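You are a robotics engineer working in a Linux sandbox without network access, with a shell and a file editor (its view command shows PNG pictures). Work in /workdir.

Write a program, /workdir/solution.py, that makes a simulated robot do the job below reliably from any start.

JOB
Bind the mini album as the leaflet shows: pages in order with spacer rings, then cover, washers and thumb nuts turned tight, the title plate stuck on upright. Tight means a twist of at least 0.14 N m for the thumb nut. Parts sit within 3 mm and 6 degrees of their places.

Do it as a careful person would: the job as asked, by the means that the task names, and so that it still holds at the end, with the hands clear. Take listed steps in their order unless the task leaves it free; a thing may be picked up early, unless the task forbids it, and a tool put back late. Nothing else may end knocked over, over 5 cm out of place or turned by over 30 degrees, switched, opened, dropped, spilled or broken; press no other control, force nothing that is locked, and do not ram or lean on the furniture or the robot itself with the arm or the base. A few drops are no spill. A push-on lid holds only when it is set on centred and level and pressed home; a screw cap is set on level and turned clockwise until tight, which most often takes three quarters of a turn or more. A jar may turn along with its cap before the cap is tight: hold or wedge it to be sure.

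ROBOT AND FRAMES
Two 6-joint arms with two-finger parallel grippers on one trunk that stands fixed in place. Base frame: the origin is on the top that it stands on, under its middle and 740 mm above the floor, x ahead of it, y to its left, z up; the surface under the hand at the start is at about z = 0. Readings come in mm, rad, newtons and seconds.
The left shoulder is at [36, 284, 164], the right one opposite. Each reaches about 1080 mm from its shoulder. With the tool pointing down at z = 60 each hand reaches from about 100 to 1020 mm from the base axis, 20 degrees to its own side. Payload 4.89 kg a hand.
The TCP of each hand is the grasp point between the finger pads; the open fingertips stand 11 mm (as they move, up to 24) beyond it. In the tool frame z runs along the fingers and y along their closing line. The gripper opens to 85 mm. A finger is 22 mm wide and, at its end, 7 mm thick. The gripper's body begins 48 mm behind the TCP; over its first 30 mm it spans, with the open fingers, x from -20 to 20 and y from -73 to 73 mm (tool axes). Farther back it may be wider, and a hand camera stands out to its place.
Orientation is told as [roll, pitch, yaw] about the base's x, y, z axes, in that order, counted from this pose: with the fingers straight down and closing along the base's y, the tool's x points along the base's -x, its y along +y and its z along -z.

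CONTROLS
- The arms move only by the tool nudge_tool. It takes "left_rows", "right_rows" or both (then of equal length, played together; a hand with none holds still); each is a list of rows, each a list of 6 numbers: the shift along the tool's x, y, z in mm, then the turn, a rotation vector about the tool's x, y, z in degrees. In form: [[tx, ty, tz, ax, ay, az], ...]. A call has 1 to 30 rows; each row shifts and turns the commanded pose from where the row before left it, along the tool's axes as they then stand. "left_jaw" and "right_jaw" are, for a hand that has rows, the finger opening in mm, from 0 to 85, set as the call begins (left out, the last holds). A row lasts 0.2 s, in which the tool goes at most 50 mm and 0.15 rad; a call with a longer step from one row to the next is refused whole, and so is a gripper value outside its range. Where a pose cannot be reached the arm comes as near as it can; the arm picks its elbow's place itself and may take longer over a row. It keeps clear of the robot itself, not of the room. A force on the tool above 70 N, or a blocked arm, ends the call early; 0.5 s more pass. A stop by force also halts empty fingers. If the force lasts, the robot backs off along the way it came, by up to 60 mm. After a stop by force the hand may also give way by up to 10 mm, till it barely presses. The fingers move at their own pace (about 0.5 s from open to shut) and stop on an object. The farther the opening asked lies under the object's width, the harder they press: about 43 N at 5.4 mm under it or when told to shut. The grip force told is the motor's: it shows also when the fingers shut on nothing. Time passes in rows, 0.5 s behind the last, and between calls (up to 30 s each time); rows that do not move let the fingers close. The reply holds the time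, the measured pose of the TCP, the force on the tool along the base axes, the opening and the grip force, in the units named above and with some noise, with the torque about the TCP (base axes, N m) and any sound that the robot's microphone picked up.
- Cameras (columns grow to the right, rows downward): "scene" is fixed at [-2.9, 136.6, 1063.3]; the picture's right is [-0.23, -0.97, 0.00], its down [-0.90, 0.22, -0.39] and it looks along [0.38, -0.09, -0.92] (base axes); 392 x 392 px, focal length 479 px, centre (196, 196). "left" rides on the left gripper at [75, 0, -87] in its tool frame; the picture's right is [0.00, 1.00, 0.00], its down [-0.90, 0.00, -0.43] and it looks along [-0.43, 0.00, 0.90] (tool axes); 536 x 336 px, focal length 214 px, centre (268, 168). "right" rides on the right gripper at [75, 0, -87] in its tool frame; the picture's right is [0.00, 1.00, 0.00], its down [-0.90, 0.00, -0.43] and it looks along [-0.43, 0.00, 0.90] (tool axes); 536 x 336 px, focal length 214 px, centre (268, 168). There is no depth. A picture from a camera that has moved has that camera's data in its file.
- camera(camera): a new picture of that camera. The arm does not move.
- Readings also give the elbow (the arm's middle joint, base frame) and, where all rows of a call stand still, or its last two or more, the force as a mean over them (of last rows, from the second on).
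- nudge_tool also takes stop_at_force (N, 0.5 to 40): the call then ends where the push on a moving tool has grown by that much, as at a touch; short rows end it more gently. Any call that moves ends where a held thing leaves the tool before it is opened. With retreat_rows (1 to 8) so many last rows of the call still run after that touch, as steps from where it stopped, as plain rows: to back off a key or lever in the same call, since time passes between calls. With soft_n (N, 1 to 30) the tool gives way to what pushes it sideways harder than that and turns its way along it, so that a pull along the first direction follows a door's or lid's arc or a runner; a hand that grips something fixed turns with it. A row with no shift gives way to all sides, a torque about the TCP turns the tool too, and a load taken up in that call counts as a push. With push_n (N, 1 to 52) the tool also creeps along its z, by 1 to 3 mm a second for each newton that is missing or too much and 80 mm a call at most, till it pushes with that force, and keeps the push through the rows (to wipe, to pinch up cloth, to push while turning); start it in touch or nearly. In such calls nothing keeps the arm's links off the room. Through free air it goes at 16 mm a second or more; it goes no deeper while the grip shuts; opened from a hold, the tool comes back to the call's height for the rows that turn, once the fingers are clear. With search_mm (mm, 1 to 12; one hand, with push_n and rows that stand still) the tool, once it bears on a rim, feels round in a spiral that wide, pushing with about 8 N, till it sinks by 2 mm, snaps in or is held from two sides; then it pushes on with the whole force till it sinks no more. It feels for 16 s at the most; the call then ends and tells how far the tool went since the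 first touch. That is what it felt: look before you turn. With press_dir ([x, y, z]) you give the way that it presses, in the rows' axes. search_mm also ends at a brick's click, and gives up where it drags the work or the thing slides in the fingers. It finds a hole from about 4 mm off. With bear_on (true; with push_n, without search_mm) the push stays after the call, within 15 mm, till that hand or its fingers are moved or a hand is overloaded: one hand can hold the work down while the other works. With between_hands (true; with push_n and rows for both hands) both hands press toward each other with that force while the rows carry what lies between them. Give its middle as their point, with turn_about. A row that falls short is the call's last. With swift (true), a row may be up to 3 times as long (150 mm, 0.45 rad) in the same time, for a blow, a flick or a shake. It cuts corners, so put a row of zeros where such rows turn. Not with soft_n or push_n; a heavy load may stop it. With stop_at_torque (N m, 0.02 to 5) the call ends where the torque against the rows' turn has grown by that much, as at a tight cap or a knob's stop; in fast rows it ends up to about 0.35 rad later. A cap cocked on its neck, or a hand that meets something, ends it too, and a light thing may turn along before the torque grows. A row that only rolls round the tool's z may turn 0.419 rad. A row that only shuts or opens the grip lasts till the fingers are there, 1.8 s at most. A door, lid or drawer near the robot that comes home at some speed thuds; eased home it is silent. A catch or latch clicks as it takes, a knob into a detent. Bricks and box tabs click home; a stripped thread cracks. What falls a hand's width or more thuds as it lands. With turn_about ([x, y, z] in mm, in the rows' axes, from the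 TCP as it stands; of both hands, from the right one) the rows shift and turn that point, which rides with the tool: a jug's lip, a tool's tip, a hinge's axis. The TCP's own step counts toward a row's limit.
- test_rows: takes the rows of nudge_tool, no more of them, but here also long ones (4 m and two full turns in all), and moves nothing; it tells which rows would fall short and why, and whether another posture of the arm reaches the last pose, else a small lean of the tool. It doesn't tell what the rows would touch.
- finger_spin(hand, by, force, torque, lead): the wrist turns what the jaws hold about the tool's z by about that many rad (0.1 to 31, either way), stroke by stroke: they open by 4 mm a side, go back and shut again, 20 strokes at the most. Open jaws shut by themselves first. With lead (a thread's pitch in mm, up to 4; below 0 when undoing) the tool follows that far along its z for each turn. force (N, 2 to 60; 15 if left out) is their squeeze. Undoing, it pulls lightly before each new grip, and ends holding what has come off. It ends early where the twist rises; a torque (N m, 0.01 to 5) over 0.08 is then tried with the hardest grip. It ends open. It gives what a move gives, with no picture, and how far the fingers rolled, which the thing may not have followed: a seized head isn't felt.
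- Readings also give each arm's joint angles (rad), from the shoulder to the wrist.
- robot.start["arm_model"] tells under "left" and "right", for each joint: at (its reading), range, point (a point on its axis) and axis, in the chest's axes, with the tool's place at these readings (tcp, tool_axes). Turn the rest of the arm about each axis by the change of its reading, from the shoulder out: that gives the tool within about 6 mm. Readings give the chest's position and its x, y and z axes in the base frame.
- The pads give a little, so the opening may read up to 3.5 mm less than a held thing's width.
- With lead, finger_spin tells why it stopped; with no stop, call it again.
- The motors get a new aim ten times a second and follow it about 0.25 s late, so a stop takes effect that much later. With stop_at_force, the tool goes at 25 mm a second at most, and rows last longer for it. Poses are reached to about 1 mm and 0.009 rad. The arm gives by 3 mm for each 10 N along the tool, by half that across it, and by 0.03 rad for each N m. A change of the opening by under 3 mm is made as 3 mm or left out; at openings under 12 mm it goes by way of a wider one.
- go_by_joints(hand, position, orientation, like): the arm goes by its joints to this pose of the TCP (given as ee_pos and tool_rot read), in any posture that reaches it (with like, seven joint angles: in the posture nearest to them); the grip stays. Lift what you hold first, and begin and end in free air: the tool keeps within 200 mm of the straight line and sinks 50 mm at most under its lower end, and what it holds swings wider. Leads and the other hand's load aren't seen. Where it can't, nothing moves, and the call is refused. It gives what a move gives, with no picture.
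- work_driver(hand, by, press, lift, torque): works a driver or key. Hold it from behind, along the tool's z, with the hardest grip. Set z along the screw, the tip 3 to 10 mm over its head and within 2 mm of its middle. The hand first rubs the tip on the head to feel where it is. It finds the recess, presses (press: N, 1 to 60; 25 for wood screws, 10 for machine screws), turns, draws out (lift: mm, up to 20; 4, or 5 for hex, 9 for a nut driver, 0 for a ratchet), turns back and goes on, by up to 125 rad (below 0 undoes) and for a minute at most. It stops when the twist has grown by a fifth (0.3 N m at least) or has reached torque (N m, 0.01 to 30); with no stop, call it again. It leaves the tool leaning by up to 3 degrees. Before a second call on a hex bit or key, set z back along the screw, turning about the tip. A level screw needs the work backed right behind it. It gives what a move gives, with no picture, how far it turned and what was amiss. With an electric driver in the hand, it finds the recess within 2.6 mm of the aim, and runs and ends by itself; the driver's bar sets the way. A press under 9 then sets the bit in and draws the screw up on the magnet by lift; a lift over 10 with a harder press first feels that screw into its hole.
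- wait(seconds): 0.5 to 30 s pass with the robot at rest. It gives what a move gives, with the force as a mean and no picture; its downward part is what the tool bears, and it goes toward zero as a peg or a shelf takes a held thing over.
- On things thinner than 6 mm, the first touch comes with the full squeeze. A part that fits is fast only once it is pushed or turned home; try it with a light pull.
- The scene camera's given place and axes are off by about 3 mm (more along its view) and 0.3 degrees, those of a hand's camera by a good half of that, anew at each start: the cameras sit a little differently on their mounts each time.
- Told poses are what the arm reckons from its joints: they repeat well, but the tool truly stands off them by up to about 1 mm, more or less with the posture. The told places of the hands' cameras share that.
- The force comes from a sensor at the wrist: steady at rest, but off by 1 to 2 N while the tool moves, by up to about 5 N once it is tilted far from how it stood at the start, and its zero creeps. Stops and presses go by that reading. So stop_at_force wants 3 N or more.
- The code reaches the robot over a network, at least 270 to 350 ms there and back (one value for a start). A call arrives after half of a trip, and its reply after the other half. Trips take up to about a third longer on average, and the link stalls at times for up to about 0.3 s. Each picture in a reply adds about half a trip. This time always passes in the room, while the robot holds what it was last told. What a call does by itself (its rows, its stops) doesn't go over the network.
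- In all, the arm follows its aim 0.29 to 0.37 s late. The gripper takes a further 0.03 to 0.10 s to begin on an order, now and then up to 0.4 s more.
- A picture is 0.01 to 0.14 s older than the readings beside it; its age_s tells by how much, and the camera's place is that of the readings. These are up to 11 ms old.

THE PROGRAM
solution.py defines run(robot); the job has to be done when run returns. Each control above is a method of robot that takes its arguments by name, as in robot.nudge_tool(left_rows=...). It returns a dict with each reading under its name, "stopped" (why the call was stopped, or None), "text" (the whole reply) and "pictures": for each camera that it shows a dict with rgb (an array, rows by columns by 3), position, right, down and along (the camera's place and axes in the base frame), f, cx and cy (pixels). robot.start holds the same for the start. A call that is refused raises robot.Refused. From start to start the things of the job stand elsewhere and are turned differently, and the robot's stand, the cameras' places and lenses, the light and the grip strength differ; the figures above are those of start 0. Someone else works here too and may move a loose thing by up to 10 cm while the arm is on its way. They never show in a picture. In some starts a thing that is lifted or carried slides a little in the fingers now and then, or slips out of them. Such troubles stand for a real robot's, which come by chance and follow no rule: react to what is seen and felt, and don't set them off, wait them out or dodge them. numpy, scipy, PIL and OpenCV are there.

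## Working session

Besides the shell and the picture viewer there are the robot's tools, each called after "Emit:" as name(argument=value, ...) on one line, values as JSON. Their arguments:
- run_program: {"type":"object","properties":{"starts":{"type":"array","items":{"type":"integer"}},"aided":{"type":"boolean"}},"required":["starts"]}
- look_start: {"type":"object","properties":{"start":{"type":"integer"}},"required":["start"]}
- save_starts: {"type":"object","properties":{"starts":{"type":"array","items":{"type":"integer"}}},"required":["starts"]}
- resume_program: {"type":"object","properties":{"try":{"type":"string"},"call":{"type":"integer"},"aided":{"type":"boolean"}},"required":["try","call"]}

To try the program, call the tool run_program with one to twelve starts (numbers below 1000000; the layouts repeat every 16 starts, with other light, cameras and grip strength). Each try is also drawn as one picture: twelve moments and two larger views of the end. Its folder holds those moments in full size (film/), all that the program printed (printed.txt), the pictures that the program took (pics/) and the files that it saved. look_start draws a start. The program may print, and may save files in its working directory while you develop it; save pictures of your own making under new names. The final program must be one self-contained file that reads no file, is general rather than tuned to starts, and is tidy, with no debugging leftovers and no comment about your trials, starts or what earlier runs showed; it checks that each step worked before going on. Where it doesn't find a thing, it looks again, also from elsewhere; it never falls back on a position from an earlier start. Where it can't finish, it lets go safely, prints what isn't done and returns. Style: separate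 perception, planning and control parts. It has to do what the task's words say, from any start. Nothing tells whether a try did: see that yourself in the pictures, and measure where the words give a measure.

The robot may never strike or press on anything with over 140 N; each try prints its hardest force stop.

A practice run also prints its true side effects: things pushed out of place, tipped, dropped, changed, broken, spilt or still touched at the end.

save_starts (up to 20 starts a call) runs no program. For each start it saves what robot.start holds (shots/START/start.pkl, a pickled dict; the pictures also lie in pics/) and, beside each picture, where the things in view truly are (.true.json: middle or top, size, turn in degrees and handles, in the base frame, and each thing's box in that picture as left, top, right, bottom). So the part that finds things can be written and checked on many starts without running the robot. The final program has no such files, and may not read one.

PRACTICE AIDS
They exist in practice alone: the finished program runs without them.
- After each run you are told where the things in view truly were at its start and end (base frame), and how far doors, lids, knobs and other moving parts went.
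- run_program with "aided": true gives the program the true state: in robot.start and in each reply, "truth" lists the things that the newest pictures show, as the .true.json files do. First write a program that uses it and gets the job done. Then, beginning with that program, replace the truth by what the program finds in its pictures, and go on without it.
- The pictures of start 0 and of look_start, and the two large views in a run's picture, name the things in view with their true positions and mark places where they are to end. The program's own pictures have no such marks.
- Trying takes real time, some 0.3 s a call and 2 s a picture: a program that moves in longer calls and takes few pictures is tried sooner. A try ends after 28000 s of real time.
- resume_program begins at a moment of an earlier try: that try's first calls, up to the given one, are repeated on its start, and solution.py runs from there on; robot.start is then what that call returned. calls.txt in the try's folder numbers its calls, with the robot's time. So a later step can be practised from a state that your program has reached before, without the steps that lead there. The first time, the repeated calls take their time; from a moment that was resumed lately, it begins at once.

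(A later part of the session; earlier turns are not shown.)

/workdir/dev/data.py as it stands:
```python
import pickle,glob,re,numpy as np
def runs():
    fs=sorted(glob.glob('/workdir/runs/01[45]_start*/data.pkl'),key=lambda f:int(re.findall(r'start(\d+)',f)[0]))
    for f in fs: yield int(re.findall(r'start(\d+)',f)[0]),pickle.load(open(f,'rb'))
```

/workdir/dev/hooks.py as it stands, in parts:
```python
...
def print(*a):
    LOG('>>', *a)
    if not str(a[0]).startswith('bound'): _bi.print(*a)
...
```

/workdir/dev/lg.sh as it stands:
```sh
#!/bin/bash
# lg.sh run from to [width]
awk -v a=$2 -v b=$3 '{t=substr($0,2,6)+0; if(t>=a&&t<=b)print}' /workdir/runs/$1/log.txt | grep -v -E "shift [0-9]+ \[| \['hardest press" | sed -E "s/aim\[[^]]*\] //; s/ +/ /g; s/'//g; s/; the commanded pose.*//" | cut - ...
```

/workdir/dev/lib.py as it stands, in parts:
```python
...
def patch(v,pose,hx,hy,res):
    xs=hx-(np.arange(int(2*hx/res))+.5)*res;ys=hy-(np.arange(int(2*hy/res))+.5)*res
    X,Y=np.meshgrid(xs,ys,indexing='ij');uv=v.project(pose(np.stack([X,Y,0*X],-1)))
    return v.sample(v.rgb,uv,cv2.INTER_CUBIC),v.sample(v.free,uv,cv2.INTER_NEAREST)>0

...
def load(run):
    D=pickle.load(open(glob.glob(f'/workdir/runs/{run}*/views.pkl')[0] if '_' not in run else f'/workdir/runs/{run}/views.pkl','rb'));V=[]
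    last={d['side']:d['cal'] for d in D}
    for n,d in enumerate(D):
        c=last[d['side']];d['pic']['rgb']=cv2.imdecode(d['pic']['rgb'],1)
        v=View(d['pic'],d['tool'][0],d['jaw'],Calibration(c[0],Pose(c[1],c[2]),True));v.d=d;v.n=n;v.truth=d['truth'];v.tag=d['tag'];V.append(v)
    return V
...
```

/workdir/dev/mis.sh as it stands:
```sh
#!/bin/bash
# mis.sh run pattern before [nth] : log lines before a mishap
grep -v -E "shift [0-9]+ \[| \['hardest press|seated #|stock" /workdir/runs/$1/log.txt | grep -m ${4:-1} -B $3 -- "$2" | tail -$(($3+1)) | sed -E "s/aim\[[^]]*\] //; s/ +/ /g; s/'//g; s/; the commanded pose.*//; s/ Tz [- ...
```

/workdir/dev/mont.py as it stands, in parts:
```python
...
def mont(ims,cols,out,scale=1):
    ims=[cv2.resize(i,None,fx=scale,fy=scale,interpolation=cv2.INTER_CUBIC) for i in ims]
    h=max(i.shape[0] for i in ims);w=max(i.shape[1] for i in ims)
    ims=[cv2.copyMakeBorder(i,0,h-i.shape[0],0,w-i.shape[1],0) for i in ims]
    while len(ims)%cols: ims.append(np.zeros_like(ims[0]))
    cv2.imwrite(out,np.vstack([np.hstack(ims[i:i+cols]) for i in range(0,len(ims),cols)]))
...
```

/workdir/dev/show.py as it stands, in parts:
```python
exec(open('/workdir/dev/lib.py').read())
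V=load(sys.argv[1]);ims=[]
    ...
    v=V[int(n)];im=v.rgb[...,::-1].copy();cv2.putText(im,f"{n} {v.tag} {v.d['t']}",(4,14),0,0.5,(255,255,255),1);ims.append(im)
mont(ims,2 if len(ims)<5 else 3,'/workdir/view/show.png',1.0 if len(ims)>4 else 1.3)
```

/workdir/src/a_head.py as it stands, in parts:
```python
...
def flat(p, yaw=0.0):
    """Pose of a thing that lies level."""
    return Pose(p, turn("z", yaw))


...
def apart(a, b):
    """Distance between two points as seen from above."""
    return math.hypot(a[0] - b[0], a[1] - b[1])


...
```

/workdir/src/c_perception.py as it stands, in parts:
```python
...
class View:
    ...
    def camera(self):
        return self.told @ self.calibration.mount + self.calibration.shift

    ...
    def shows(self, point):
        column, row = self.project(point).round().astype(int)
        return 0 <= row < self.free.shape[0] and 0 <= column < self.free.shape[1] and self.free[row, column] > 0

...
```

Emit:
resume_program(try="019_start4", call=357, aided=true)

```text
start 4: the program ran to its end; ended at 624 s after 7 calls; force stops 0; side effects: al ring21 is still touched; picture: runs/025_start4/film.png
truly, at the start (base frame, mm): album page middle [370.0, -270.0, 21.0], turned -90.0 degrees; spacer ring middle [414.0, 169.0, 12.0], turned 121.0 degrees; spacer ring middle [234.0, 34.0, 12.0], turned -148.0 degrees; album page middle [265.0, 240.0, 21.0], turned -90.0 degrees; spacer ring middle [229.0, -180.0, 12.0], turned -154.0 degrees; spacer ring middle [307.0, -47.0, 12.0], turned 133.0 degrees; album page middle [470.0, 240.0, 21.0], turned -90.0 degrees; spacer ring middle [385.0, 91.0, 12.0], turned 97.0 degrees; spacer ring middle [224.0, 144.0, 12.0], turned 93.0 degrees; album page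 middle [265.0, -270.0, 21.0], turned -90.0 degrees; spacer ring middle [158.0, 101.0, 4.0], turned -82.0 degrees; spacer ring middle [249.0, -11.0, 12.0], turned 27.0 degrees; album front cover middle [471.0, -270.0, 18.0], turned -90.0 degrees; title plate middle [370.0, 240.0, 19.0], turned -90.0 degrees; flower washer middle [460.0, 110.0, 18.0], turned -90.0 degrees; flower washer middle [460.0, -140.0, 18.0], turned -90.0 degrees
truly, at the end (base frame, mm): album page middle [371.0, -16.0, 17.0], turned -90.0 degrees; album page middle [371.0, -16.0, 28.0], turned -90.0 degrees; album page middle [371.0, -16.0, 39.0], turned -90.0 degrees; spacer ring middle [391.0, 26.0, 53.0], turned 92.0 degrees; album page middle [370.0, -16.0, 50.0], turned -90.0 degrees; spacer ring middle [158.0, 101.0, 4.0], turned -82.0 degrees; album front cover middle [471.0, -270.0, 18.0], turned -90.0 degrees; title plate middle [370.0, 240.0, 19.0], turned -90.0 degrees; flower washer middle [460.0, 110.0, 18.0], turned -90.0 degrees; flower washer middle [460.0, -140.0, 18.0], turned -90.0 degrees; thumb nut middle [470.0, 45.0, 14.0], turned -90.0 degrees; thumb nut middle [388.0, -109.0, 14.0], turned -39.0 degrees; album back cover middle [371.0, -16.0, 40.0], turned -90.0 degrees; album project board middle [355.0, -15.0, 8.0], turned -90.0 degrees; album leaflet middle [616.0, -15.0, 133.0], turned -90.0 degrees
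start [393.3  26.   96.9] [-0.1, -1.1, 0.1] 15.5 [([391.0, 26.0, 74.0], 92.0, 0), ([390.0, 26.0, 41.0], 120.0, 0), ([390.0, 27.0, 30.0], 24.0, 0)]
wiggle 1.5 [393.7  26.2  88.1] [0.0, -0.1, 1.0] 15.5 [([391.0, 27.0, 65.0], 92.0, 0), ([391.0, 26.0, 41.0], 120.0, 1), ([390.0, 27.0, 30.0], 24.0, 1)]
wiggle 2.2 [393.1  26.1  81.8] [-0.1, 1.0, 1.0] 15.5 [([391.0, 26.0, 59.0], 92.0, 0), ([391.0, 26.0, 41.0], 120.0, 0), ([390.0, 27.0, 30.0], 24.0, 0)]
wiggle 2.2 [393.1  25.6  75.5] [-0.8, -0.2, 0.0] 15.5 [([391.0, 26.0, 53.0], 92.0, 0), ([390.0, 26.0, 41.0], 120.0, 0), ([390.0, 26.0, 30.0], 24.0, 0)]
```

Emit:
resume_program(try="019_start1", call=404, aided=true)

```text
start 1: the program ran to its end; ended at 710 s after 11 calls; force stops 0; side effects: al cover is still touched; picture: runs/026_start1/film.png
truly, at the start (base frame, mm): album page middle [370.0, -170.0, 21.0], turned -90.0 degrees; spacer ring middle [555.0, 414.0, 4.0], turned -50.0 degrees; spacer ring middle [362.0, 205.0, 12.0], turned 8.0 degrees; album page middle [265.0, 340.0, 21.0], turned -90.0 degrees; spacer ring middle [265.0, 83.0, 12.0], turned 166.0 degrees; spacer ring middle [194.0, -242.0, 12.0], turned -54.0 degrees; album page middle [470.0, 340.0, 21.0], turned -90.0 degrees; spacer ring middle [334.0, -73.0, 12.0], turned -128.0 degrees; spacer ring middle [158.0, -25.0, 4.0], turned -15.0 degrees; album page middle [265.0, -170.0, 21.0], turned -90.0 degrees; spacer ring middle [116.0, 177.0, 4.0], turned 142.0 degrees; spacer ring middle [401.0, -25.0, 12.0], turned 82.0 degrees; album front cover middle [471.0, -170.0, 18.0], turned -90.0 degrees; title plate middle [370.0, 340.0, 19.0], turned -90.0 degrees; flower washer middle [460.0, 210.0, 18.0], turned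 -90.0 degrees; flower washer middle [460.0, -40.0, 18.0], turned -90.0 degrees
truly, at the end (base frame, mm): album page middle [371.0, 85.0, 17.0], turned -90.0 degrees; album page middle [371.0, 85.0, 28.0], turned -90.0 degrees; album page middle [371.0, 85.0, 39.0], turned -90.0 degrees; album front cover middle [371.0, 86.0, 57.0], turned -90.0 degrees; title plate middle [370.0, 340.0, 19.0], turned -90.0 degrees; flower washer middle [460.0, 210.0, 18.0], turned -90.0 degrees; flower washer middle [460.0, -40.0, 18.0], turned -90.0 degrees; thumb nut middle [488.0, 164.0, 14.0], turned 155.0 degrees; thumb nut middle [312.0, 167.0, 14.0], turned 83.0 degrees; album back cover middle [371.0, 85.0, 40.0], turned -90.0 degrees; album project board middle [355.0, 85.0, 8.0], turned -90.0 degrees; album leaflet middle [616.0, 85.0, 133.0], turned -90.0 degrees
start [371.6  84.9  88. ] [-0.2, 0.1, 1.4] 56.8 [([372.0, 86.0, 73.0], -90.0, 1), ([370.0, 85.0, 50.0], -90.0, 0), ([371.0, 84.0, 39.0], -90.0, 0)]
wiggle 1.5 [371.5  85.4  83.5] [-0.1, -0.3, 0.5] 56.8 [([372.0, 86.0, 69.0], -90.0, 1), ([371.0, 86.0, 50.0], -90.0, 0), ([371.0, 85.0, 39.0], -90.0, 0)]
wiggle 2.2 [371.4  85.1  77.8] [-0.5, -0.8, 0.8] 56.8 [([372.0, 86.0, 63.0], -90.0, 1), ([371.0, 85.0, 50.0], -90.0, 0), ([371.0, 85.0, 39.0], -90.0, 0)]
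wiggle 2.2 [371.   84.9  72.1] [-0.4, -1.4, 2.3] 56.8 [([371.0, 86.0, 57.0], -90.0, 1), ([371.0, 86.0, 50.0], -90.0, 1), ([371.0, 85.0, 39.0], -90.0, 0)]
hard [371.   85.   72.1] [-0.4, -0.3, 3.4] 56.8 [([371.0, 86.0, 57.0], -90.0, 1), ([371.0, 86.0, 50.0], -90.0, 1), ([371.0, 85.0, 39.0], -90.0, 0)]
42.5 []
hard [371.   85.   72.1] [-0.4, -0.1, 3.5] 56.8 [([371.0, 86.0, 57.0], -90.0, 1), ([371.0, 86.0, 50.0], -90.0, 1), ([371.0, 85.0, 39.0], -90.0, 0)]
[]
```

Emit:
resume_program(try="019_start7", call=331, aided=true)

```text
start 7: the program ran to its end; ended at 611 s after 7 calls; force stops 0; side effects: al ring10 is still touched; picture: runs/027_start7/film.png
truly, at the start (base frame, mm): album page middle [370.0, -270.0, 21.0], turned -90.0 degrees; spacer ring middle [280.0, -105.0, 12.0], turned 92.0 degrees; spacer ring middle [198.0, -89.0, 12.0], turned -112.0 degrees; album page middle [265.0, 240.0, 21.0], turned -90.0 degrees; spacer ring middle [414.0, 250.0, 12.0], turned 118.0 degrees; spacer ring middle [282.0, -13.0, 12.0], turned 85.0 degrees; album page middle [470.0, 240.0, 21.0], turned -90.0 degrees; spacer ring middle [426.0, 340.0, 4.0], turned -175.0 degrees; spacer ring middle [289.0, -66.0, 12.0], turned -109.0 degrees; album page middle [265.0, -270.0, 21.0], turned -90.0 degrees; spacer ring middle [327.0, 339.0, 4.0], turned 91.0 degrees; spacer ring middle [341.0, 84.0, 12.0], turned 81.0 degrees; album front cover middle [471.0, -270.0, 18.0], turned -90.0 degrees; title plate middle [370.0, 240.0, 19.0], turned -90.0 degrees; flower washer middle [460.0, 110.0, 18.0], turned -90.0 degrees; flower washer middle [460.0, -140.0, 18.0], turned -90.0 degrees
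truly, at the end (base frame, mm): album page middle [370.0, -15.0, 17.0], turned -90.0 degrees; spacer ring middle [389.0, 27.0, 41.0], turned -113.0 degrees; album page middle [370.0, -16.0, 28.0], turned -90.0 degrees; spacer ring middle [390.0, -58.0, 56.0], turned 119.0 degrees; album page middle [370.0, -16.0, 39.0], turned -90.0 degrees; spacer ring middle [426.0, 340.0, 4.0], turned -175.0 degrees; album page middle [265.0, -270.0, 21.0], turned -90.0 degrees; spacer ring middle [327.0, 339.0, 4.0], turned 91.0 degrees; album front cover middle [471.0, -270.0, 18.0], turned -90.0 degrees; title plate middle [370.0, 240.0, 19.0], turned -90.0 degrees; flower washer middle [460.0, 110.0, 18.0], turned -90.0 degrees; flower washer middle [460.0, -140.0, 18.0], turned -90.0 degrees; thumb nut middle [482.0, 70.0, 14.0], turned -151.0 degrees; thumb nut middle [470.0, -75.0, 14.0], turned -90.0 degrees; album back cover middle [370.0, -15.0, 40.0], turned -90.0 degrees; album project board middle [355.0, -15.0, 8.0], turned -90.0 degrees
start [391.5 -57.4  96.8] [-0.2, 0.1, 1.4] 15.5 [([390.0, -58.0, 75.0], 119.0, 0), ([389.0, -57.0, 30.0], 92.0, 0), ([389.0, -57.0, 19.0], 122.0, 0)]
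wiggle 1.5 [391.2 -57.5  89.5] [0.0, 0.9, 3.2] 15.5 [([390.0, -58.0, 67.0], 119.0, 0), ([390.0, -57.0, 30.0], 92.0, 0), ([390.0, -57.0, 19.0], 122.0, 0)]
wiggle 2.2 [391.4 -57.5  85.8] [0.0, 0.8, 0.6] 15.5 [([390.0, -58.0, 64.0], 119.0, 0), ([390.0, -57.0, 30.0], 92.0, 0), ([390.0, -57.0, 19.0], 122.0, 0)]
wiggle 2.2 [391.5 -57.6  78.2] [-0.2, 0.7, 1.1] 15.5 [([390.0, -58.0, 56.0], 119.0, 0), ([390.0, -57.0, 30.0], 92.0, 0), ([390.0, -57.0, 19.0], 122.0, 0)]
```

```bash
cd /workdir && grep -h -B2 "blocked" runs/019_start1/full.txt | cut -c1-200 | head -3;  grep -h -B1 "blocked" runs/019_start8/full.txt | cut -c1-200 | head; grep -h "hardest press" runs/019_start*/log.txt | sed -E 's/.*(hardest press[^]]*).*/\1/' | sort | uniq -c; grep -h -E "leant|blocked" runs/019_start*/log.txt | cut -c1-260 | head; python - <<'E'
import pickle
s=pickle.load(open('/workdir/shots/0/start.pkl','rb'));print(s['arm_model']['left']); print(s['left_joint angles'],s['left_elbow'])
E
```

```text
451 779.3 nudge_ l 8 {'left_jaw': 85.0} [545.6, -223.5, 145.4] [-0.002, 0.346, -0.613] [0.4, 0.5, 0.4] 84.8 0.0 []
454 782.8 nudge_ l 8 {'left_jaw': 85.0} [480.7, -171.1, 173.9] [-0.002, -0.175, -0.002] [0.3, 0.1, -0.1] 84.8 0.1 []
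457 786.1 nudge_ l 6 {'left_jaw': 85.0} [572.3, -171.1, 137.2] [0.0, 0.433, 0.002] [1.0, -0.3, 0.9] 84.8 0.2 ['the left forearm leant on something, up to 52 N', 'stopped in row 6 (left hand): the arm 
546 912.7 nudge_ l 8 {'left_jaw': 85.0} [432.1, -169.8, 173.2] [-0.003, -0.173, 0.0] [0.1, -0.3, -0.4] 85.3 0.0 []
549 916.6 nudge_ l 6 {'left_jaw': 85.0} [508.4, -168.8, 136.3] [0.002, 0.421, -0.002] [1.3, 1.6, 0.2] 85.3 0.1 ['the left forearm leant on something, up to 76 N', 'stopped in row 6 (left hand): the ar
--
657 1092.2 nudge_ l 8 {'left_jaw': 85.0} [432.5, -169.6, 173.1] [0.0, -0.171, 0.0] [-0.2, -1.0, -1.1] 84.8 0.1 []
660 1096.2 nudge_ l 6 {'left_jaw': 85.0} [509.0, -169.1, 135.5] [0.003, 0.417, 0.0] [0.9, 1.4, -0.4] 84.8 0.0 ['the left forearm leant on something, up to 72 N', 'stopped in row 6 (left hand): the arm
[ 786.1]    text l p[ 572.3 -171.1  137.2] aim[ 481.38 -170.68  173.19] yaw 0.1 F[1.0, -0.3, 0.9] Tz 0.02 w 84.8 g 0.2 ['the left forearm leant on something, up to 52 N', 'stopped in row 6 (left hand): the arm was blocked (forearm on something outside); the co
[ 786.1] >> cover at 55 mm: the left arm stopped: stopped in row 6 (left hand): the arm was blocked (forearm on something outside); the commanded pose is now the measured one
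[ 787.7]    text l p[ 572.2 -171.1  137.2] aim[ 572.3 -171.1  137.2] yaw 0.1 F[1.0, -0.2, 0.9] Tz 0.02 w 84.8 g 0.0 ['the left forearm leant on something, up to 16 N']
[ 790.5]    text l p[420.4  57.1 124.7] aim[ 572.3 -171.1  137.2] yaw 0.2 F[0.1, -0.7, 0.3] Tz -0.01 w 70.1 g 0.0 ['the left forearm leant on something, up to 9 N']
[ 981.7]    text l p[ 561.5 -170.2  135.6] aim[ 481.48 -170.25  173.09] yaw -0.2 F[1.5, -0.8, 0.8] Tz -0.04 w 84.8 g 0.1 ['the left forearm leant on something, up to 39 N', 'stopped in row 6 (left hand): the arm was blocked (forearm on something outside); the 
[ 981.7] >> cover at 55 mm: the left arm stopped: stopped in row 6 (left hand): the arm was blocked (forearm on something outside); the commanded pose is now the measured one
[ 916.6]    text l p[ 508.4 -168.8  136.3] aim[ 431.9  -169.7   173.05] yaw -0.2 F[1.3, 1.6, 0.2] Tz 0.09 w 85.3 g 0.1 ['the left forearm leant on something, up to 76 N', 'stopped in row 6 (left hand): the arm was blocked (forearm on something outside); the co
[ 916.6] >> cover at 55 mm: the left arm stopped: stopped in row 6 (left hand): the arm was blocked (forearm on something outside); the commanded pose is now the measured one
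[1096.2]    text l p[ 509.  -169.1  135.5] aim[ 432.76 -169.23  173.03] yaw -0.1 F[0.9, 1.4, -0.4] Tz 0.07 w 84.8 g 0.0 ['the left forearm leant on something, up to 72 N', 'stopped in row 6 (left hand): the arm was blocked (forearm on something outside); the c
[1096.2] >> cover at 55 mm: the left arm stopped: stopped in row 6 (left hand): the arm was blocked (forearm on something outside); the commanded pose is now the measured one
{'at': [0.17506, 0.01728, 0.0, 1.71479, 1.73241, 1.5708, 0.17523], 'range': [[-2.96706, 2.96706], [-1.65806, 1.95477], [0.0, 0.0], [0.03491, 2.86234], [-1.15192, 4.76475], [-2.96706, 2.96706], [-3.05433, 3.05433]], 'point': [[60.0, 420.0, 0.0], [36.0, 284.1, 0.0], [36.0, 284.1, 0.0], [66.0, 411.8, 425.0], [447.0, 344.4, 362.0], [424.9, 219.4, 362.0], [523.4, 202.0, 262.0]], 'axis': [[0.0, 0.0, -1.0], [0.1742, 0.9847, 0.0], [0.0, 0.0, 0.0], [0.1742, 0.9847, 0.0], [-0.1742, -0.9847, 0.0], [0.9847, -0.1742, 0.0003], [-0.0003, 0.0, 1.0]], 'slides': [False, False, False, False, False, False, False], 'tcp': [523.5, 202.0, 120.0], 'tool_axes': [[-1.0, -0.0002, -0.0003], [-0.0002, 1.0, 0.0], [0.0003, 0.0, -1.0]]}
[0.175, 0.017, 0.0, 1.716, 1.733, 1.571, 0.175] [66.1, 412.0, 589.1]
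```

View /workdir/runs/019_start1/film.png

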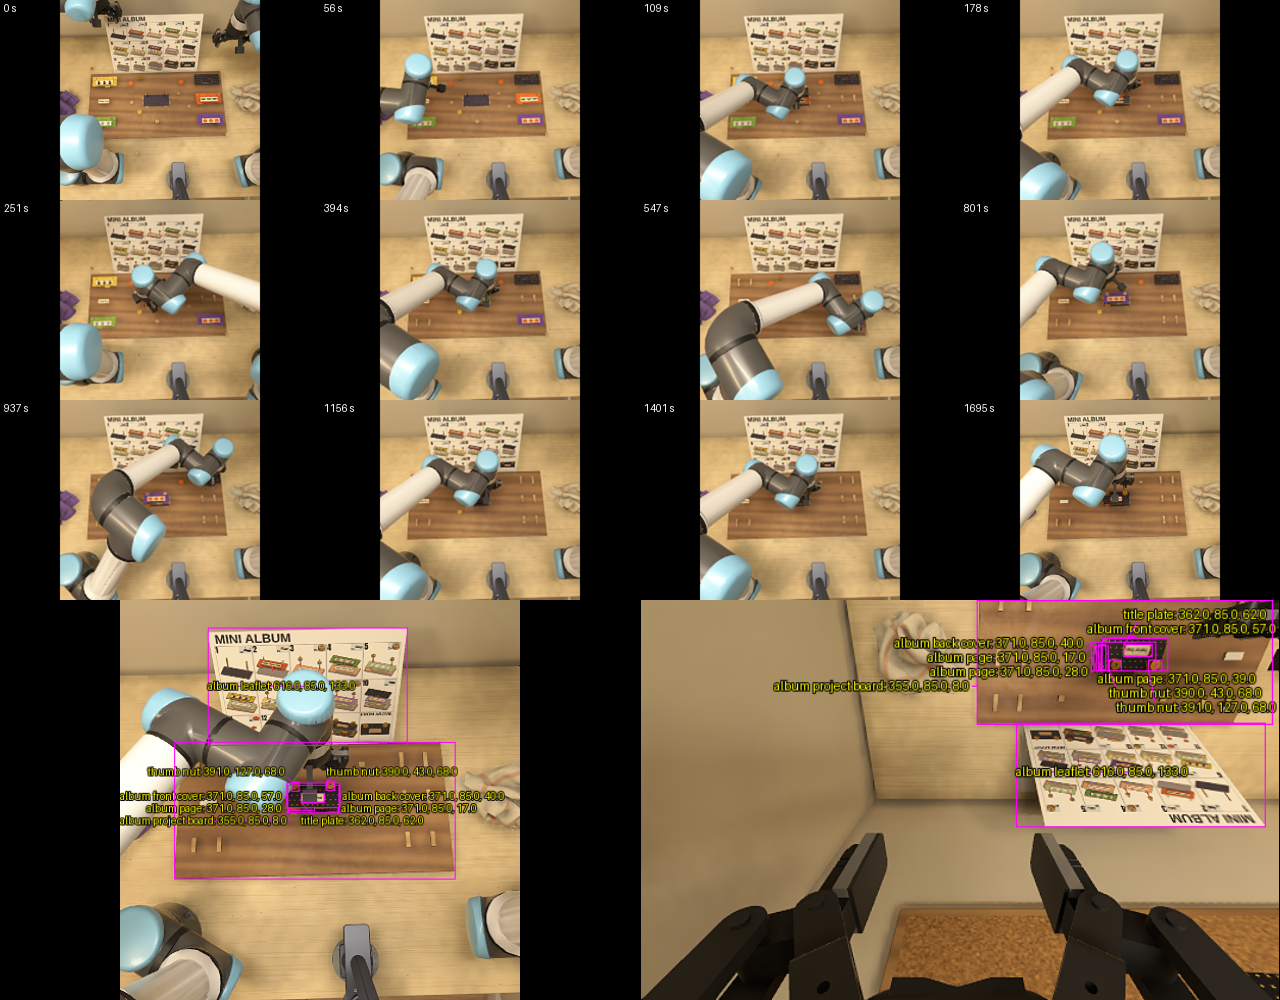

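```bash
cd /workdir && python - <<'E'
exec(open('/workdir/dev/lib.py').read())
V=load('019_start8');B=np.array([305,85,0])
ims=[]
late=[v for v in V if v.d['t'] and v.d['t']>900 and v.d['t']<1400]
def best(c,VV):
    c=np.array(c,float)
    W=[v for v in VV if all(v.shows(c+d) for d in ((0,0,0),(0,45,0),(0,-45,0),(20,0,0),(-20,0,0)))]
    return sorted(W,key=lambda v:apart(v.camera.p,c)+0.5*v.camera.p[2])[:1]
for name,c,VV in (('orange',(320,-170,16),late),('purple',(215,-170,16),late),('cover',(421,-170,16),[v for v in V if v.d['t'] and 1200<v.d['t']<1800]),('album',(320,85,10),V[:16])):
  for v in best(c,VV):
    im,_=patch(v,flat(c),45,75,0.25);im=im[...,::-1].copy()
    for k in range(-70,71,10): cv2.line(im,(int((75-k)*4),0),(int((75-k)*4),6+6*(k==0)),(255,255,255),1)
    for k in range(-40,41,10): cv2.line(im,(0,int((45-k)*4)),(6+6*(k==0),int((45-k)*4)),(255,255,255),1)
    cv2.putText(im,f"{name} {v.n} {v.camera.p-c}",(14,30),0,0.5,(255,255,255),1);ims.append(im)
V=load('019_start1')
for v in best((370,340,16),V[-4:]):
    im,_=patch(v,flat((370,340,16)),45,75,0.25);ims.append(im[...,::-1].copy())
mont(ims,2,'/workdir/view/show.png',1.0)
E
```

```text
(no output)
```

View /workdir/view/show.png

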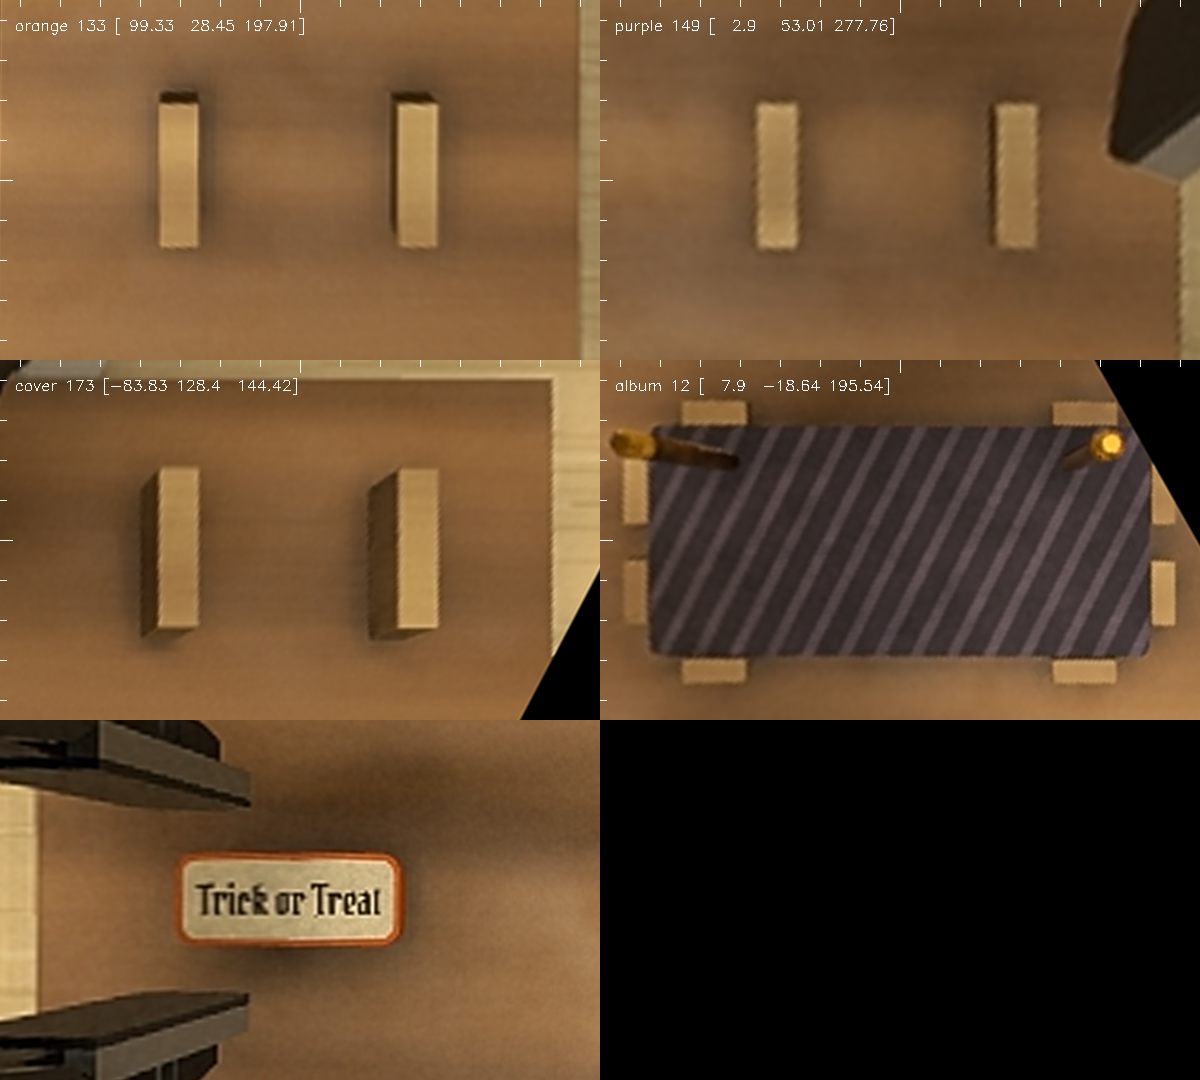

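```bash
cd /workdir && cut -c1-130 runs/019_start8/printed.txt | head -6; dev/mis.sh 019_start6 "held thing" 3 1 190; grep -E "^(7[0-9]|8[0-9]) " runs/019_start6/full.txt | grep -B3 -A1 "held" | cut -c1-150 | head -6; dev/lg.sh 019_start6 95 190 190 | grep -E "again|took|inhand|touch" | head -7; echo; dev/mis.sh 019_start9 "shifted" 3 1 200;  echo; grep -B2 "held thing" runs/019_start8/full.txt | cut -c1-150; grep -E "again.*cover" runs/019_start8/log.txt | sed -E "s/\{.*\}//; s/ +/ /g" | cut -c1-170
```

```text
spacer ring on the left post at 47 mm: it has to be laid down and taken anew
cover at 55 mm: nothing was felt at its seat
cover at 55 mm: the left arm stopped: stopped in row 6 (left hand): the arm was blocked (forearm on something outside); the comman
cover at 55 mm: the left arm stopped: stopped in row 9 (left hand): the held thing left the tool; the commanded pose is now the me
cover at 55 mm: the left arm stopped: stopped in row 6 (left hand): the arm was blocked (forearm on something outside); the comman
thumb nut on the right post at 62 mm: its holes didn't find the studs
[ 84.7] again #18 orange page [ 370.78 -219.93 21.58] yaw 0.1 tilt 0 {hole: 1.0, outline: 1.0, photo: 1.0} seen 1.0 moved [-0.23 0.11 0.69] [(page, [370.0, -220.0, 21.0], -90.0, 0)]
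[ 86.8] again #19 orange page [ 370.78 -219.94 21.54] yaw 0.0 tilt 0 {hole: 1.0, outline: 1.0, photo: 0.98} seen 1.8 moved [ 0. -0.01 -0.04] [(page, [370.0, -220.0, 21.0], -90.0, 0)]
[ 94.2] took orange page shift 0 l p[ 364.3 -219.4 44.3] F[-1.4, 0.2, 0.3] w 24.1 g 29.3 want [ 364.78 -219.94 44.94]
[ 96.7] text l p[364.4 2.8 122.1] F[-1.5, 1.0, 0.2] w 16.1 g 0.1 [stopped in row 8 (left hand): the held thing left the tool
[ 151.9] again #31 orange page [360.31 -59.73 15.54] yaw 6.6 tilt 0 {hole: 1.0, outline: 0.98, photo: 0.82} seen 1.0 moved [-0.07 -0.06 -0.05] [(page, [360.0, -60.0, 16.0], -83.0, 2)]
[ 154.0] again #32 orange page [360.5 -60.14 14.31] yaw 6.5 tilt 0 {hole: 0.97, outline: 0.79, photo: 0.85} seen 1.8 moved [ 0.2 -0.41 -1.22] [(page, [360.0, -60.0, 16.0], -83.0, 2)]
[ 161.3] took orange page shift 0 l p[354.6 -60.9 37.8] yaw -83.6 F[-0.7, 0.5, 1.0] Tz 0.01 w 24.1 g 29.2 want [354.54 -60.82 37.71]
[ 163.6] inhand #33 orange page [ 0.25 -0.59 0. ] -0.08 {outline: 0.7, photo: 0.52, hole: 0.92} 0.70 [369.91 35.59 98.8 ] [(page, [370.0, 35.0, 97.0], -90.0, 2)]
[ 170.5] touch to 93.8 l p[365.6 34.9 95.7] yaw -89.8 F[-0.4, -0.2, 1.0] Tz -0.01 w 24.1 g 29.8
[ 172.3] touch to 88.3 l p[365.6 34.9 95.7] yaw -89.8 F[-1.0, 0.0, 0.8] Tz 0.0 w 24.1 g 29.4
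[ 185.3] touch to 44.0 l p[365.3 35. 44.7] yaw -89.8 F[-0.1, 0.6, 1.1] Tz -0.01 w 24.1 g 29.7

[ 611.8] again #90 purple page [ 216.14 -220.83 21.18] yaw 0.0 tilt 0 {hole: 1.0, outline: 0.96, photo: 1.0} seen 1.8 moved [-0.07 -0.02 -0.54] [(page, [215.0, -220.0, 21.0], -90.0, 0)]
[ 618.4] took purple page shift 0 l p[ 209.9 -219.1 43.9] F[0.2, 0.4, -0.2] w 24.0 g 20.4 want [ 210.14 -220.84 44.58]
[ 621.3] inhand #91 purple page [-2. -0.25 0. ] -0.30 {photo: 1.0, hole: 0.67, outline: 1.0} 0.70 [319.65 34.21 98.56] [(page, [318.0, 35.0, 99.0], -90.0, 0)]
[ 621.3] >> purple page at 44 mm: it has shifted in the fingers

629 1041.9 nudge_ l 10 {'stop_at_force': 3.0} [318.1, 86.4, 76.6] [0.0, 0.0, -1.587] [0.3, -0.1, 1.2] 56.1 2.5 []
630 1043.2 nudge_ l 1 {'stop_at_force': 5} [318.1, 86.4, 76.6] [0.0, 0.0, -1.587] [0.4, -0.1, 1.0] 56.1 2.7 []
631 1045.7 nudge_ l 11 {'stop_at_force': 3.0} [317.7, 86.8, 70.2] [0.0, 0.0, -1.587] [1.2, 0.3, 1.1] 54.8 1.1 ['stopped in row 9 (left hand): the held
[ 809.8] again #104 cover [ 419.98 -169.9 17.75] yaw -0.1 tilt 0 seen 1.0 moved [0.6 0.02 0.2 ] [('over', [421.0, -170.0, 18.0], -90.0, 0)]
[ 812.0] again #105 cover [ 419.82 -170.07 17.65] yaw -0.1 tilt 0 seen 2.0 moved [-0.16 -0.18 -0.1 ] [('over', [421.0, -170.0, 18.0], -90.0, 0)]
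[ 996.8] again #133 cover [ 421.1 -168.9 17.46] yaw -0.1 tilt 0 seen 1.0 moved [ 0.31 -0.06 0.16] [('over', [422.0, -169.0, 18.0], -90.0, 0)]
[ 999.0] again #134 cover [ 421.17 -169.02 17.8 ] yaw -0.2 tilt 0 seen 2.0 moved [ 0.07 -0.12 0.34] [('over', [422.0, -169.0, 18.0], -90.0, 0)]
[1176.5] again #162 cover [ 423.13 -168.7 17.87] yaw -0.7 tilt 0 seen 1.0 moved [ 0.56 -0.09 0.34] [('over', [424.0, -169.0, 18.0], -91.0, 0)]
[1178.7] again #163 cover [ 423.05 -168.85 18.23] yaw -0.7 tilt 0 seen 2.0 moved [-0.09 -0.15 0.37] [('over', [424.0, -169.0, 18.0], -91.0, 0)]
```

```bash
cd /workdir && wc -l src/* && cat src/a_head.py src/b_kit.py
```

```text
  107 src/a_head.py
  139 src/b_kit.py
  419 src/c_perception.py
  229 src/d_planning.py
  206 src/e_control.py
  330 src/f_job.py
 1430 total
"""Bind the mini album: pages and spacer rings, cover, washers, thumb nuts, title plate.

Lengths are in mm and angles in degrees unless a name says otherwise.  A part's frame has its
origin in the middle of its underside, z up and x toward the bound edge.
"""
import functools
import itertools
import math
import operator
from dataclasses import dataclass, field

import cv2
import numpy as np
from scipy.optimize import least_squares
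from scipy.spatial.transform import Rotation

first = operator.itemgetter(0)


# ======================================================================================
# Geometry
# ======================================================================================

class Pose:
    """A rigid placement: position p and rotation matrix R."""

    def __init__(self, p=(0, 0, 0), R=None):
        self.p = np.array(p, float)
        self.R = np.eye(3) if R is None else R

    def __matmul__(self, other):
        return Pose(self.p + self.R @ other.p, self.R @ other.R)

    def __add__(self, shift):
        return Pose(self.p + shift, self.R)

    def __call__(self, points):
        return np.asarray(points, float) @ self.R.T + self.p

    def inv(self):
        return Pose(-self.R.T @ self.p, self.R.T)

    def at_height(self, z):
        return Pose((self.p[0], self.p[1], z), self.R)

    @property
    def yaw(self):
        """Heading of the y axis, which is the closing line for a tool."""
        return math.degrees(math.atan2(-self.R[0, 1], self.R[1, 1]))

    @property
    def tilt(self):
        return math.degrees(math.acos(min(1.0, abs(self.R[2, 2]))))


def turn(axis, degrees):
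    return Rotation.from_euler(axis, degrees, degrees=True).as_matrix()


def spin(vector):
    return Rotation.from_rotvec(vector).as_matrix()


def spin_vector(R):
    return Rotation.from_matrix(R).as_rotvec()


def flat(p, yaw=0.0):
    """Pose of a thing that lies level."""
    return Pose(p, turn("z", yaw))


def wrap(degrees, period=360.0):
    return (degrees + period / 2) % period - period / 2


def apart(a, b):
    """Distance between two points as seen from above."""
    return math.hypot(a[0] - b[0], a[1] - b[1])


# ======================================================================================
# The hand
# ======================================================================================

FINGERS_DOWN = np.diag([-1.0, 1.0, -1.0])
CAMERA_ON_TOOL = Pose((75, 0, -87), turn("y", -25.5) @ turn("z", 90))
PALM_ROW = 296                                  # the palm fills the picture below this row
CLEAR_GAZE = np.array([-0.14, 0.0, 0.99])       # middle of the view that the fingers leave free


def tool(p, yaw=0.0, lean=0.0, roll=0.0):
    """Tool pose with the fingers down; a positive lean swings the tips away from the camera."""
    return Pose(p, turn("z", yaw) @ turn("y", -lean) @ turn("x", roll) @ FINGERS_DOWN)


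def tip_length(jaw):
    """How far the fingertips stand beyond the TCP at an opening."""
    return float(np.interp(jaw, [0, 16, 24, 40, 57, 70, 85], [24.1, 24.5, 24.1, 22.6, 19.8, 16.3, 11]))


def finger_sections(jaw):
    """Cross sections of one finger from tip to palm: (z, half width in x, inner y, outer y)."""
    tip, face = tip_length(jaw), jaw / 2
    return [(tip, 11, face, face + 7.5), (tip - 16, 11, face, face + 8), (tip - 20, 11, face, face + 15),
            (tip - 38, 12, face, face + 25), (tip - 48, 19, face * 0.9, face + 33),
            (-80, 20, 8, max(face + 33, 68))]


# ======================================================================================
# The kit: shapes of the parts, and the order that the leaflet shows
# ======================================================================================

BRIGHT, DARK, EITHER = 1, -1, 0     # how the inside of an edge compares with its outside
EDGE = np.dtype([("point", float, 3), ("normal", float, 3), ("tangent", float, 3),
                 ("contrast", float), ("wall", float), ("group", "U8")])


def level_edges(group, points, normals, z, contrast, wall=0):
    """Samples of level edges, with outward normals and the height of the wall below them."""
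    return np.array([((x, y, z), (nx, ny, 0), (-ny, nx, 0), contrast, wall, group)
                     for (x, y), (nx, ny) in zip(points, normals)], EDGE)


def circle(group, radius, z, contrast, count, middle=(0, 0)):
    angles = (np.arange(count) + 0.5) * 2 * np.pi / count
    normals = np.column_stack([np.cos(angles), np.sin(angles)])
    return level_edges(group, np.add(middle, radius * normals), normals, z, contrast)


def rectangle(group, x0, x1, half_y, z, contrast, wall=0, corner=4, pitch=2.0, near_side=True):
    xs = np.linspace(x0 + corner, x1 - corner, int((x1 - x0) / pitch))
    ys = np.linspace(corner - half_y, half_y - corner, int(half_y / pitch))
    samples = [((x, s * half_y), (0, s)) for x in xs for s in (-1, 1)] + [((x1, y), (1, 0)) for y in ys]
    if near_side:
        samples += [((x0, y), (-1, 0)) for y in ys]
    return level_edges(group, *zip(*samples), z, contrast, wall)


@dataclass(eq=False)
class Kind:
    """A kind of part: how it looks, how it is taken and where it sits in the album."""
    name: str
    size: tuple                 # extent along x, along y, height
    edges: list
    colour: str = ""
    count: int = 1
    is_round: bool = False
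    waviness: float = 0.0       # how far its edges may seem to stray from the samples
    grip_x: float = 0.0         # where the fingers take it, and how wide it is there
    grip_width: float = 0.0
    grip_tips: float = 0.0      # height of the fingertips over its underside
    squeeze: float = 8.0        # how far under its width the jaw is set
    seat_x: float = 0.0         # its origin's distance ahead of the posts when it is bound
    rise: float = 0.0           # how much it adds to the stack

    def edges_seen_from(self, eye):
        """Edge samples for an eye given in the part's frame."""
        edges = np.concatenate(self.edges)
        edges["point"][:, 2] -= edges["wall"] * (((eye - edges["point"]) * edges["normal"]).sum(1) > 0)
        return edges


class Cylinder(Kind):
    """A ring or a nut, which may lie on either face, lean, or stand on its rim."""

    def edges_seen_from(self, eye):
        edges, height = np.concatenate(self.edges), self.size[2]
        toward = eye - (0, 0, height / 2)
        toward /= np.linalg.norm(toward)
        rim = edges[edges["group"] == "rim"]
        if abs(toward[2]) < 0.3:
            edges = rim[abs(rim["normal"] @ toward) > 0.5]
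        if abs(toward[2]) < 0.8:
            foot = rim[rim["normal"] @ toward > 0.3]
            foot["point"][:, 2] = 0
            side = np.cross((0, 0, 1), toward)
            side /= np.linalg.norm(side)
            flanks = np.array([(s * side * self.size[0] / 2 + (0, 0, z * height), s * side, (0, 0, 1), EITHER, 0, "rim")
                               for s in (-1, 1) for z in (0.2, 0.4, 0.6, 0.8)], EDGE)
            edges = np.concatenate([edges, foot[::2], flanks])
        if toward[2] < 0:
            edges["point"][:, 2] = height - edges["point"][:, 2]
        return edges


POST_Y = 42.0
HOLE_RADIUS = 2.65


def page(colour):
    edges = [rectangle("photo", -17.0, 5.0, 41.6, 11, BRIGHT, corner=2),
             rectangle("outline", -22, 27.1, 60, 3, EITHER, wall=3, pitch=2.5, near_side=False),
             *(circle("hole", HOLE_RADIUS, 3, DARK, 12, (19, y)) for y in (-POST_Y, POST_Y))]
    return Kind(colour + " page", (56, 120, 11), edges, colour,
                grip_x=-6.0, grip_width=24, grip_tips=4.8, seat_x=-19.0, rise=2.9)


def disc(shape, name, width, height, rim, **more):
    edges = [circle("rim", rim, height, EITHER, 32), circle("hole", HOLE_RADIUS, height, DARK, 12)]
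    return shape(name, (width, width, height), edges, is_round=True, grip_width=width, rise=height, **more)


PAGES = [page(colour) for colour in ("orange", "green", "yellow", "purple")]
RING = disc(Cylinder, "spacer ring", 16, 8, 8.05, count=8, grip_tips=2.0, squeeze=16)
NUT = disc(Cylinder, "thumb nut", 20, 12, 10.25, count=2, grip_tips=3.0)
WASHER = disc(Kind, "washer", 24, 3, 11.8, count=2, grip_tips=-2.0, squeeze=8, colour="orange", waviness=0.7)
FRAME_X = -8.5
COVER = Kind("cover", (57, 124, 3.5),
             [rectangle("outline", -28.5, 28.5, 62, 3.5, DARK, wall=3.5, pitch=2.5),
              *(rectangle("frame", FRAME_X - 10.2 - d, FRAME_X + 10.2 + d, 26.1 + d, 3.5, contrast)
                for d, contrast in ((0.8, BRIGHT), (-0.8, DARK)))],
             "dark", waviness=0.4, grip_width=57, grip_tips=-3, squeeze=3, seat_x=-19.5, rise=3.5)
PLATE = Kind("title plate", (22, 54, 6), [rectangle("label", -9.6, 9.6, 25.5, 6, BRIGHT, pitch=1.5)],
             "cream", waviness=0.3, grip_width=22, grip_tips=1.5, squeeze=0.8, seat_x=COVER.seat_x + FRAME_X, rise=6)
BACK = Kind("back cover", (57, 124, 3.7), [rectangle("outline", -28.5, 28.5, 62, 3.7, DARK, wall=2, pitch=1.5)],
            "dark", seat_x=-19.5, rise=3.7)
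BOARD = Kind("board", (330, 660, 8), [rectangle("outline", -165, 165, 330, 8, DARK, wall=6, corner=15, pitch=8)])
LOOSE_KINDS = PAGES + [COVER, PLATE, WASHER, NUT, RING]

BACK_ON_BOARD = Pose((15.5, 0, 8))
PEDESTAL = 8.0                      # height of the blocks that the flat parts are laid out on
LEAFLET_FOOT, LEAFLET_HALF_WIDTH = 165.0, 210.0     # in the board's frame
LEAFLET_RUN, LEAFLET_HEIGHT = 193.0, 265.0
WALL_X = 395.0
SHAFT_TOP, STUD_TOP = 63.0, 72.0    # heights over the table of a post's shoulder and of its threaded end


@dataclass(eq=False)
class Step:
    """A part, and its seat in the album's frame, whose origin is on the table midway between the posts."""
    kind: Kind
    seat: Pose

    def __str__(self):
        side = {1: " on the left post", -1: " on the right post", 0: ""}[int(np.sign(self.seat.p[1]))]
        return f"{self.kind.name}{side} at {self.seat.p[2]:.0f} mm"


def leaflet_steps():
    """The back cover, which is there already, and all that goes on it, in the leaflet's order."""
    steps, level = [], BOARD.size[2]
    for kind in (BACK, *(layer for sheet in PAGES for layer in (sheet, RING)), COVER, WASHER, NUT):
        steps += [Step(kind, Pose((kind.seat_x, y, level))) for y in ((POST_Y, -POST_Y) if kind.is_round else (0,))]
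        level += kind.rise
    return steps + [Step(PLATE, Pose((PLATE.seat_x, 0, level - NUT.rise - WASHER.rise)))]
```

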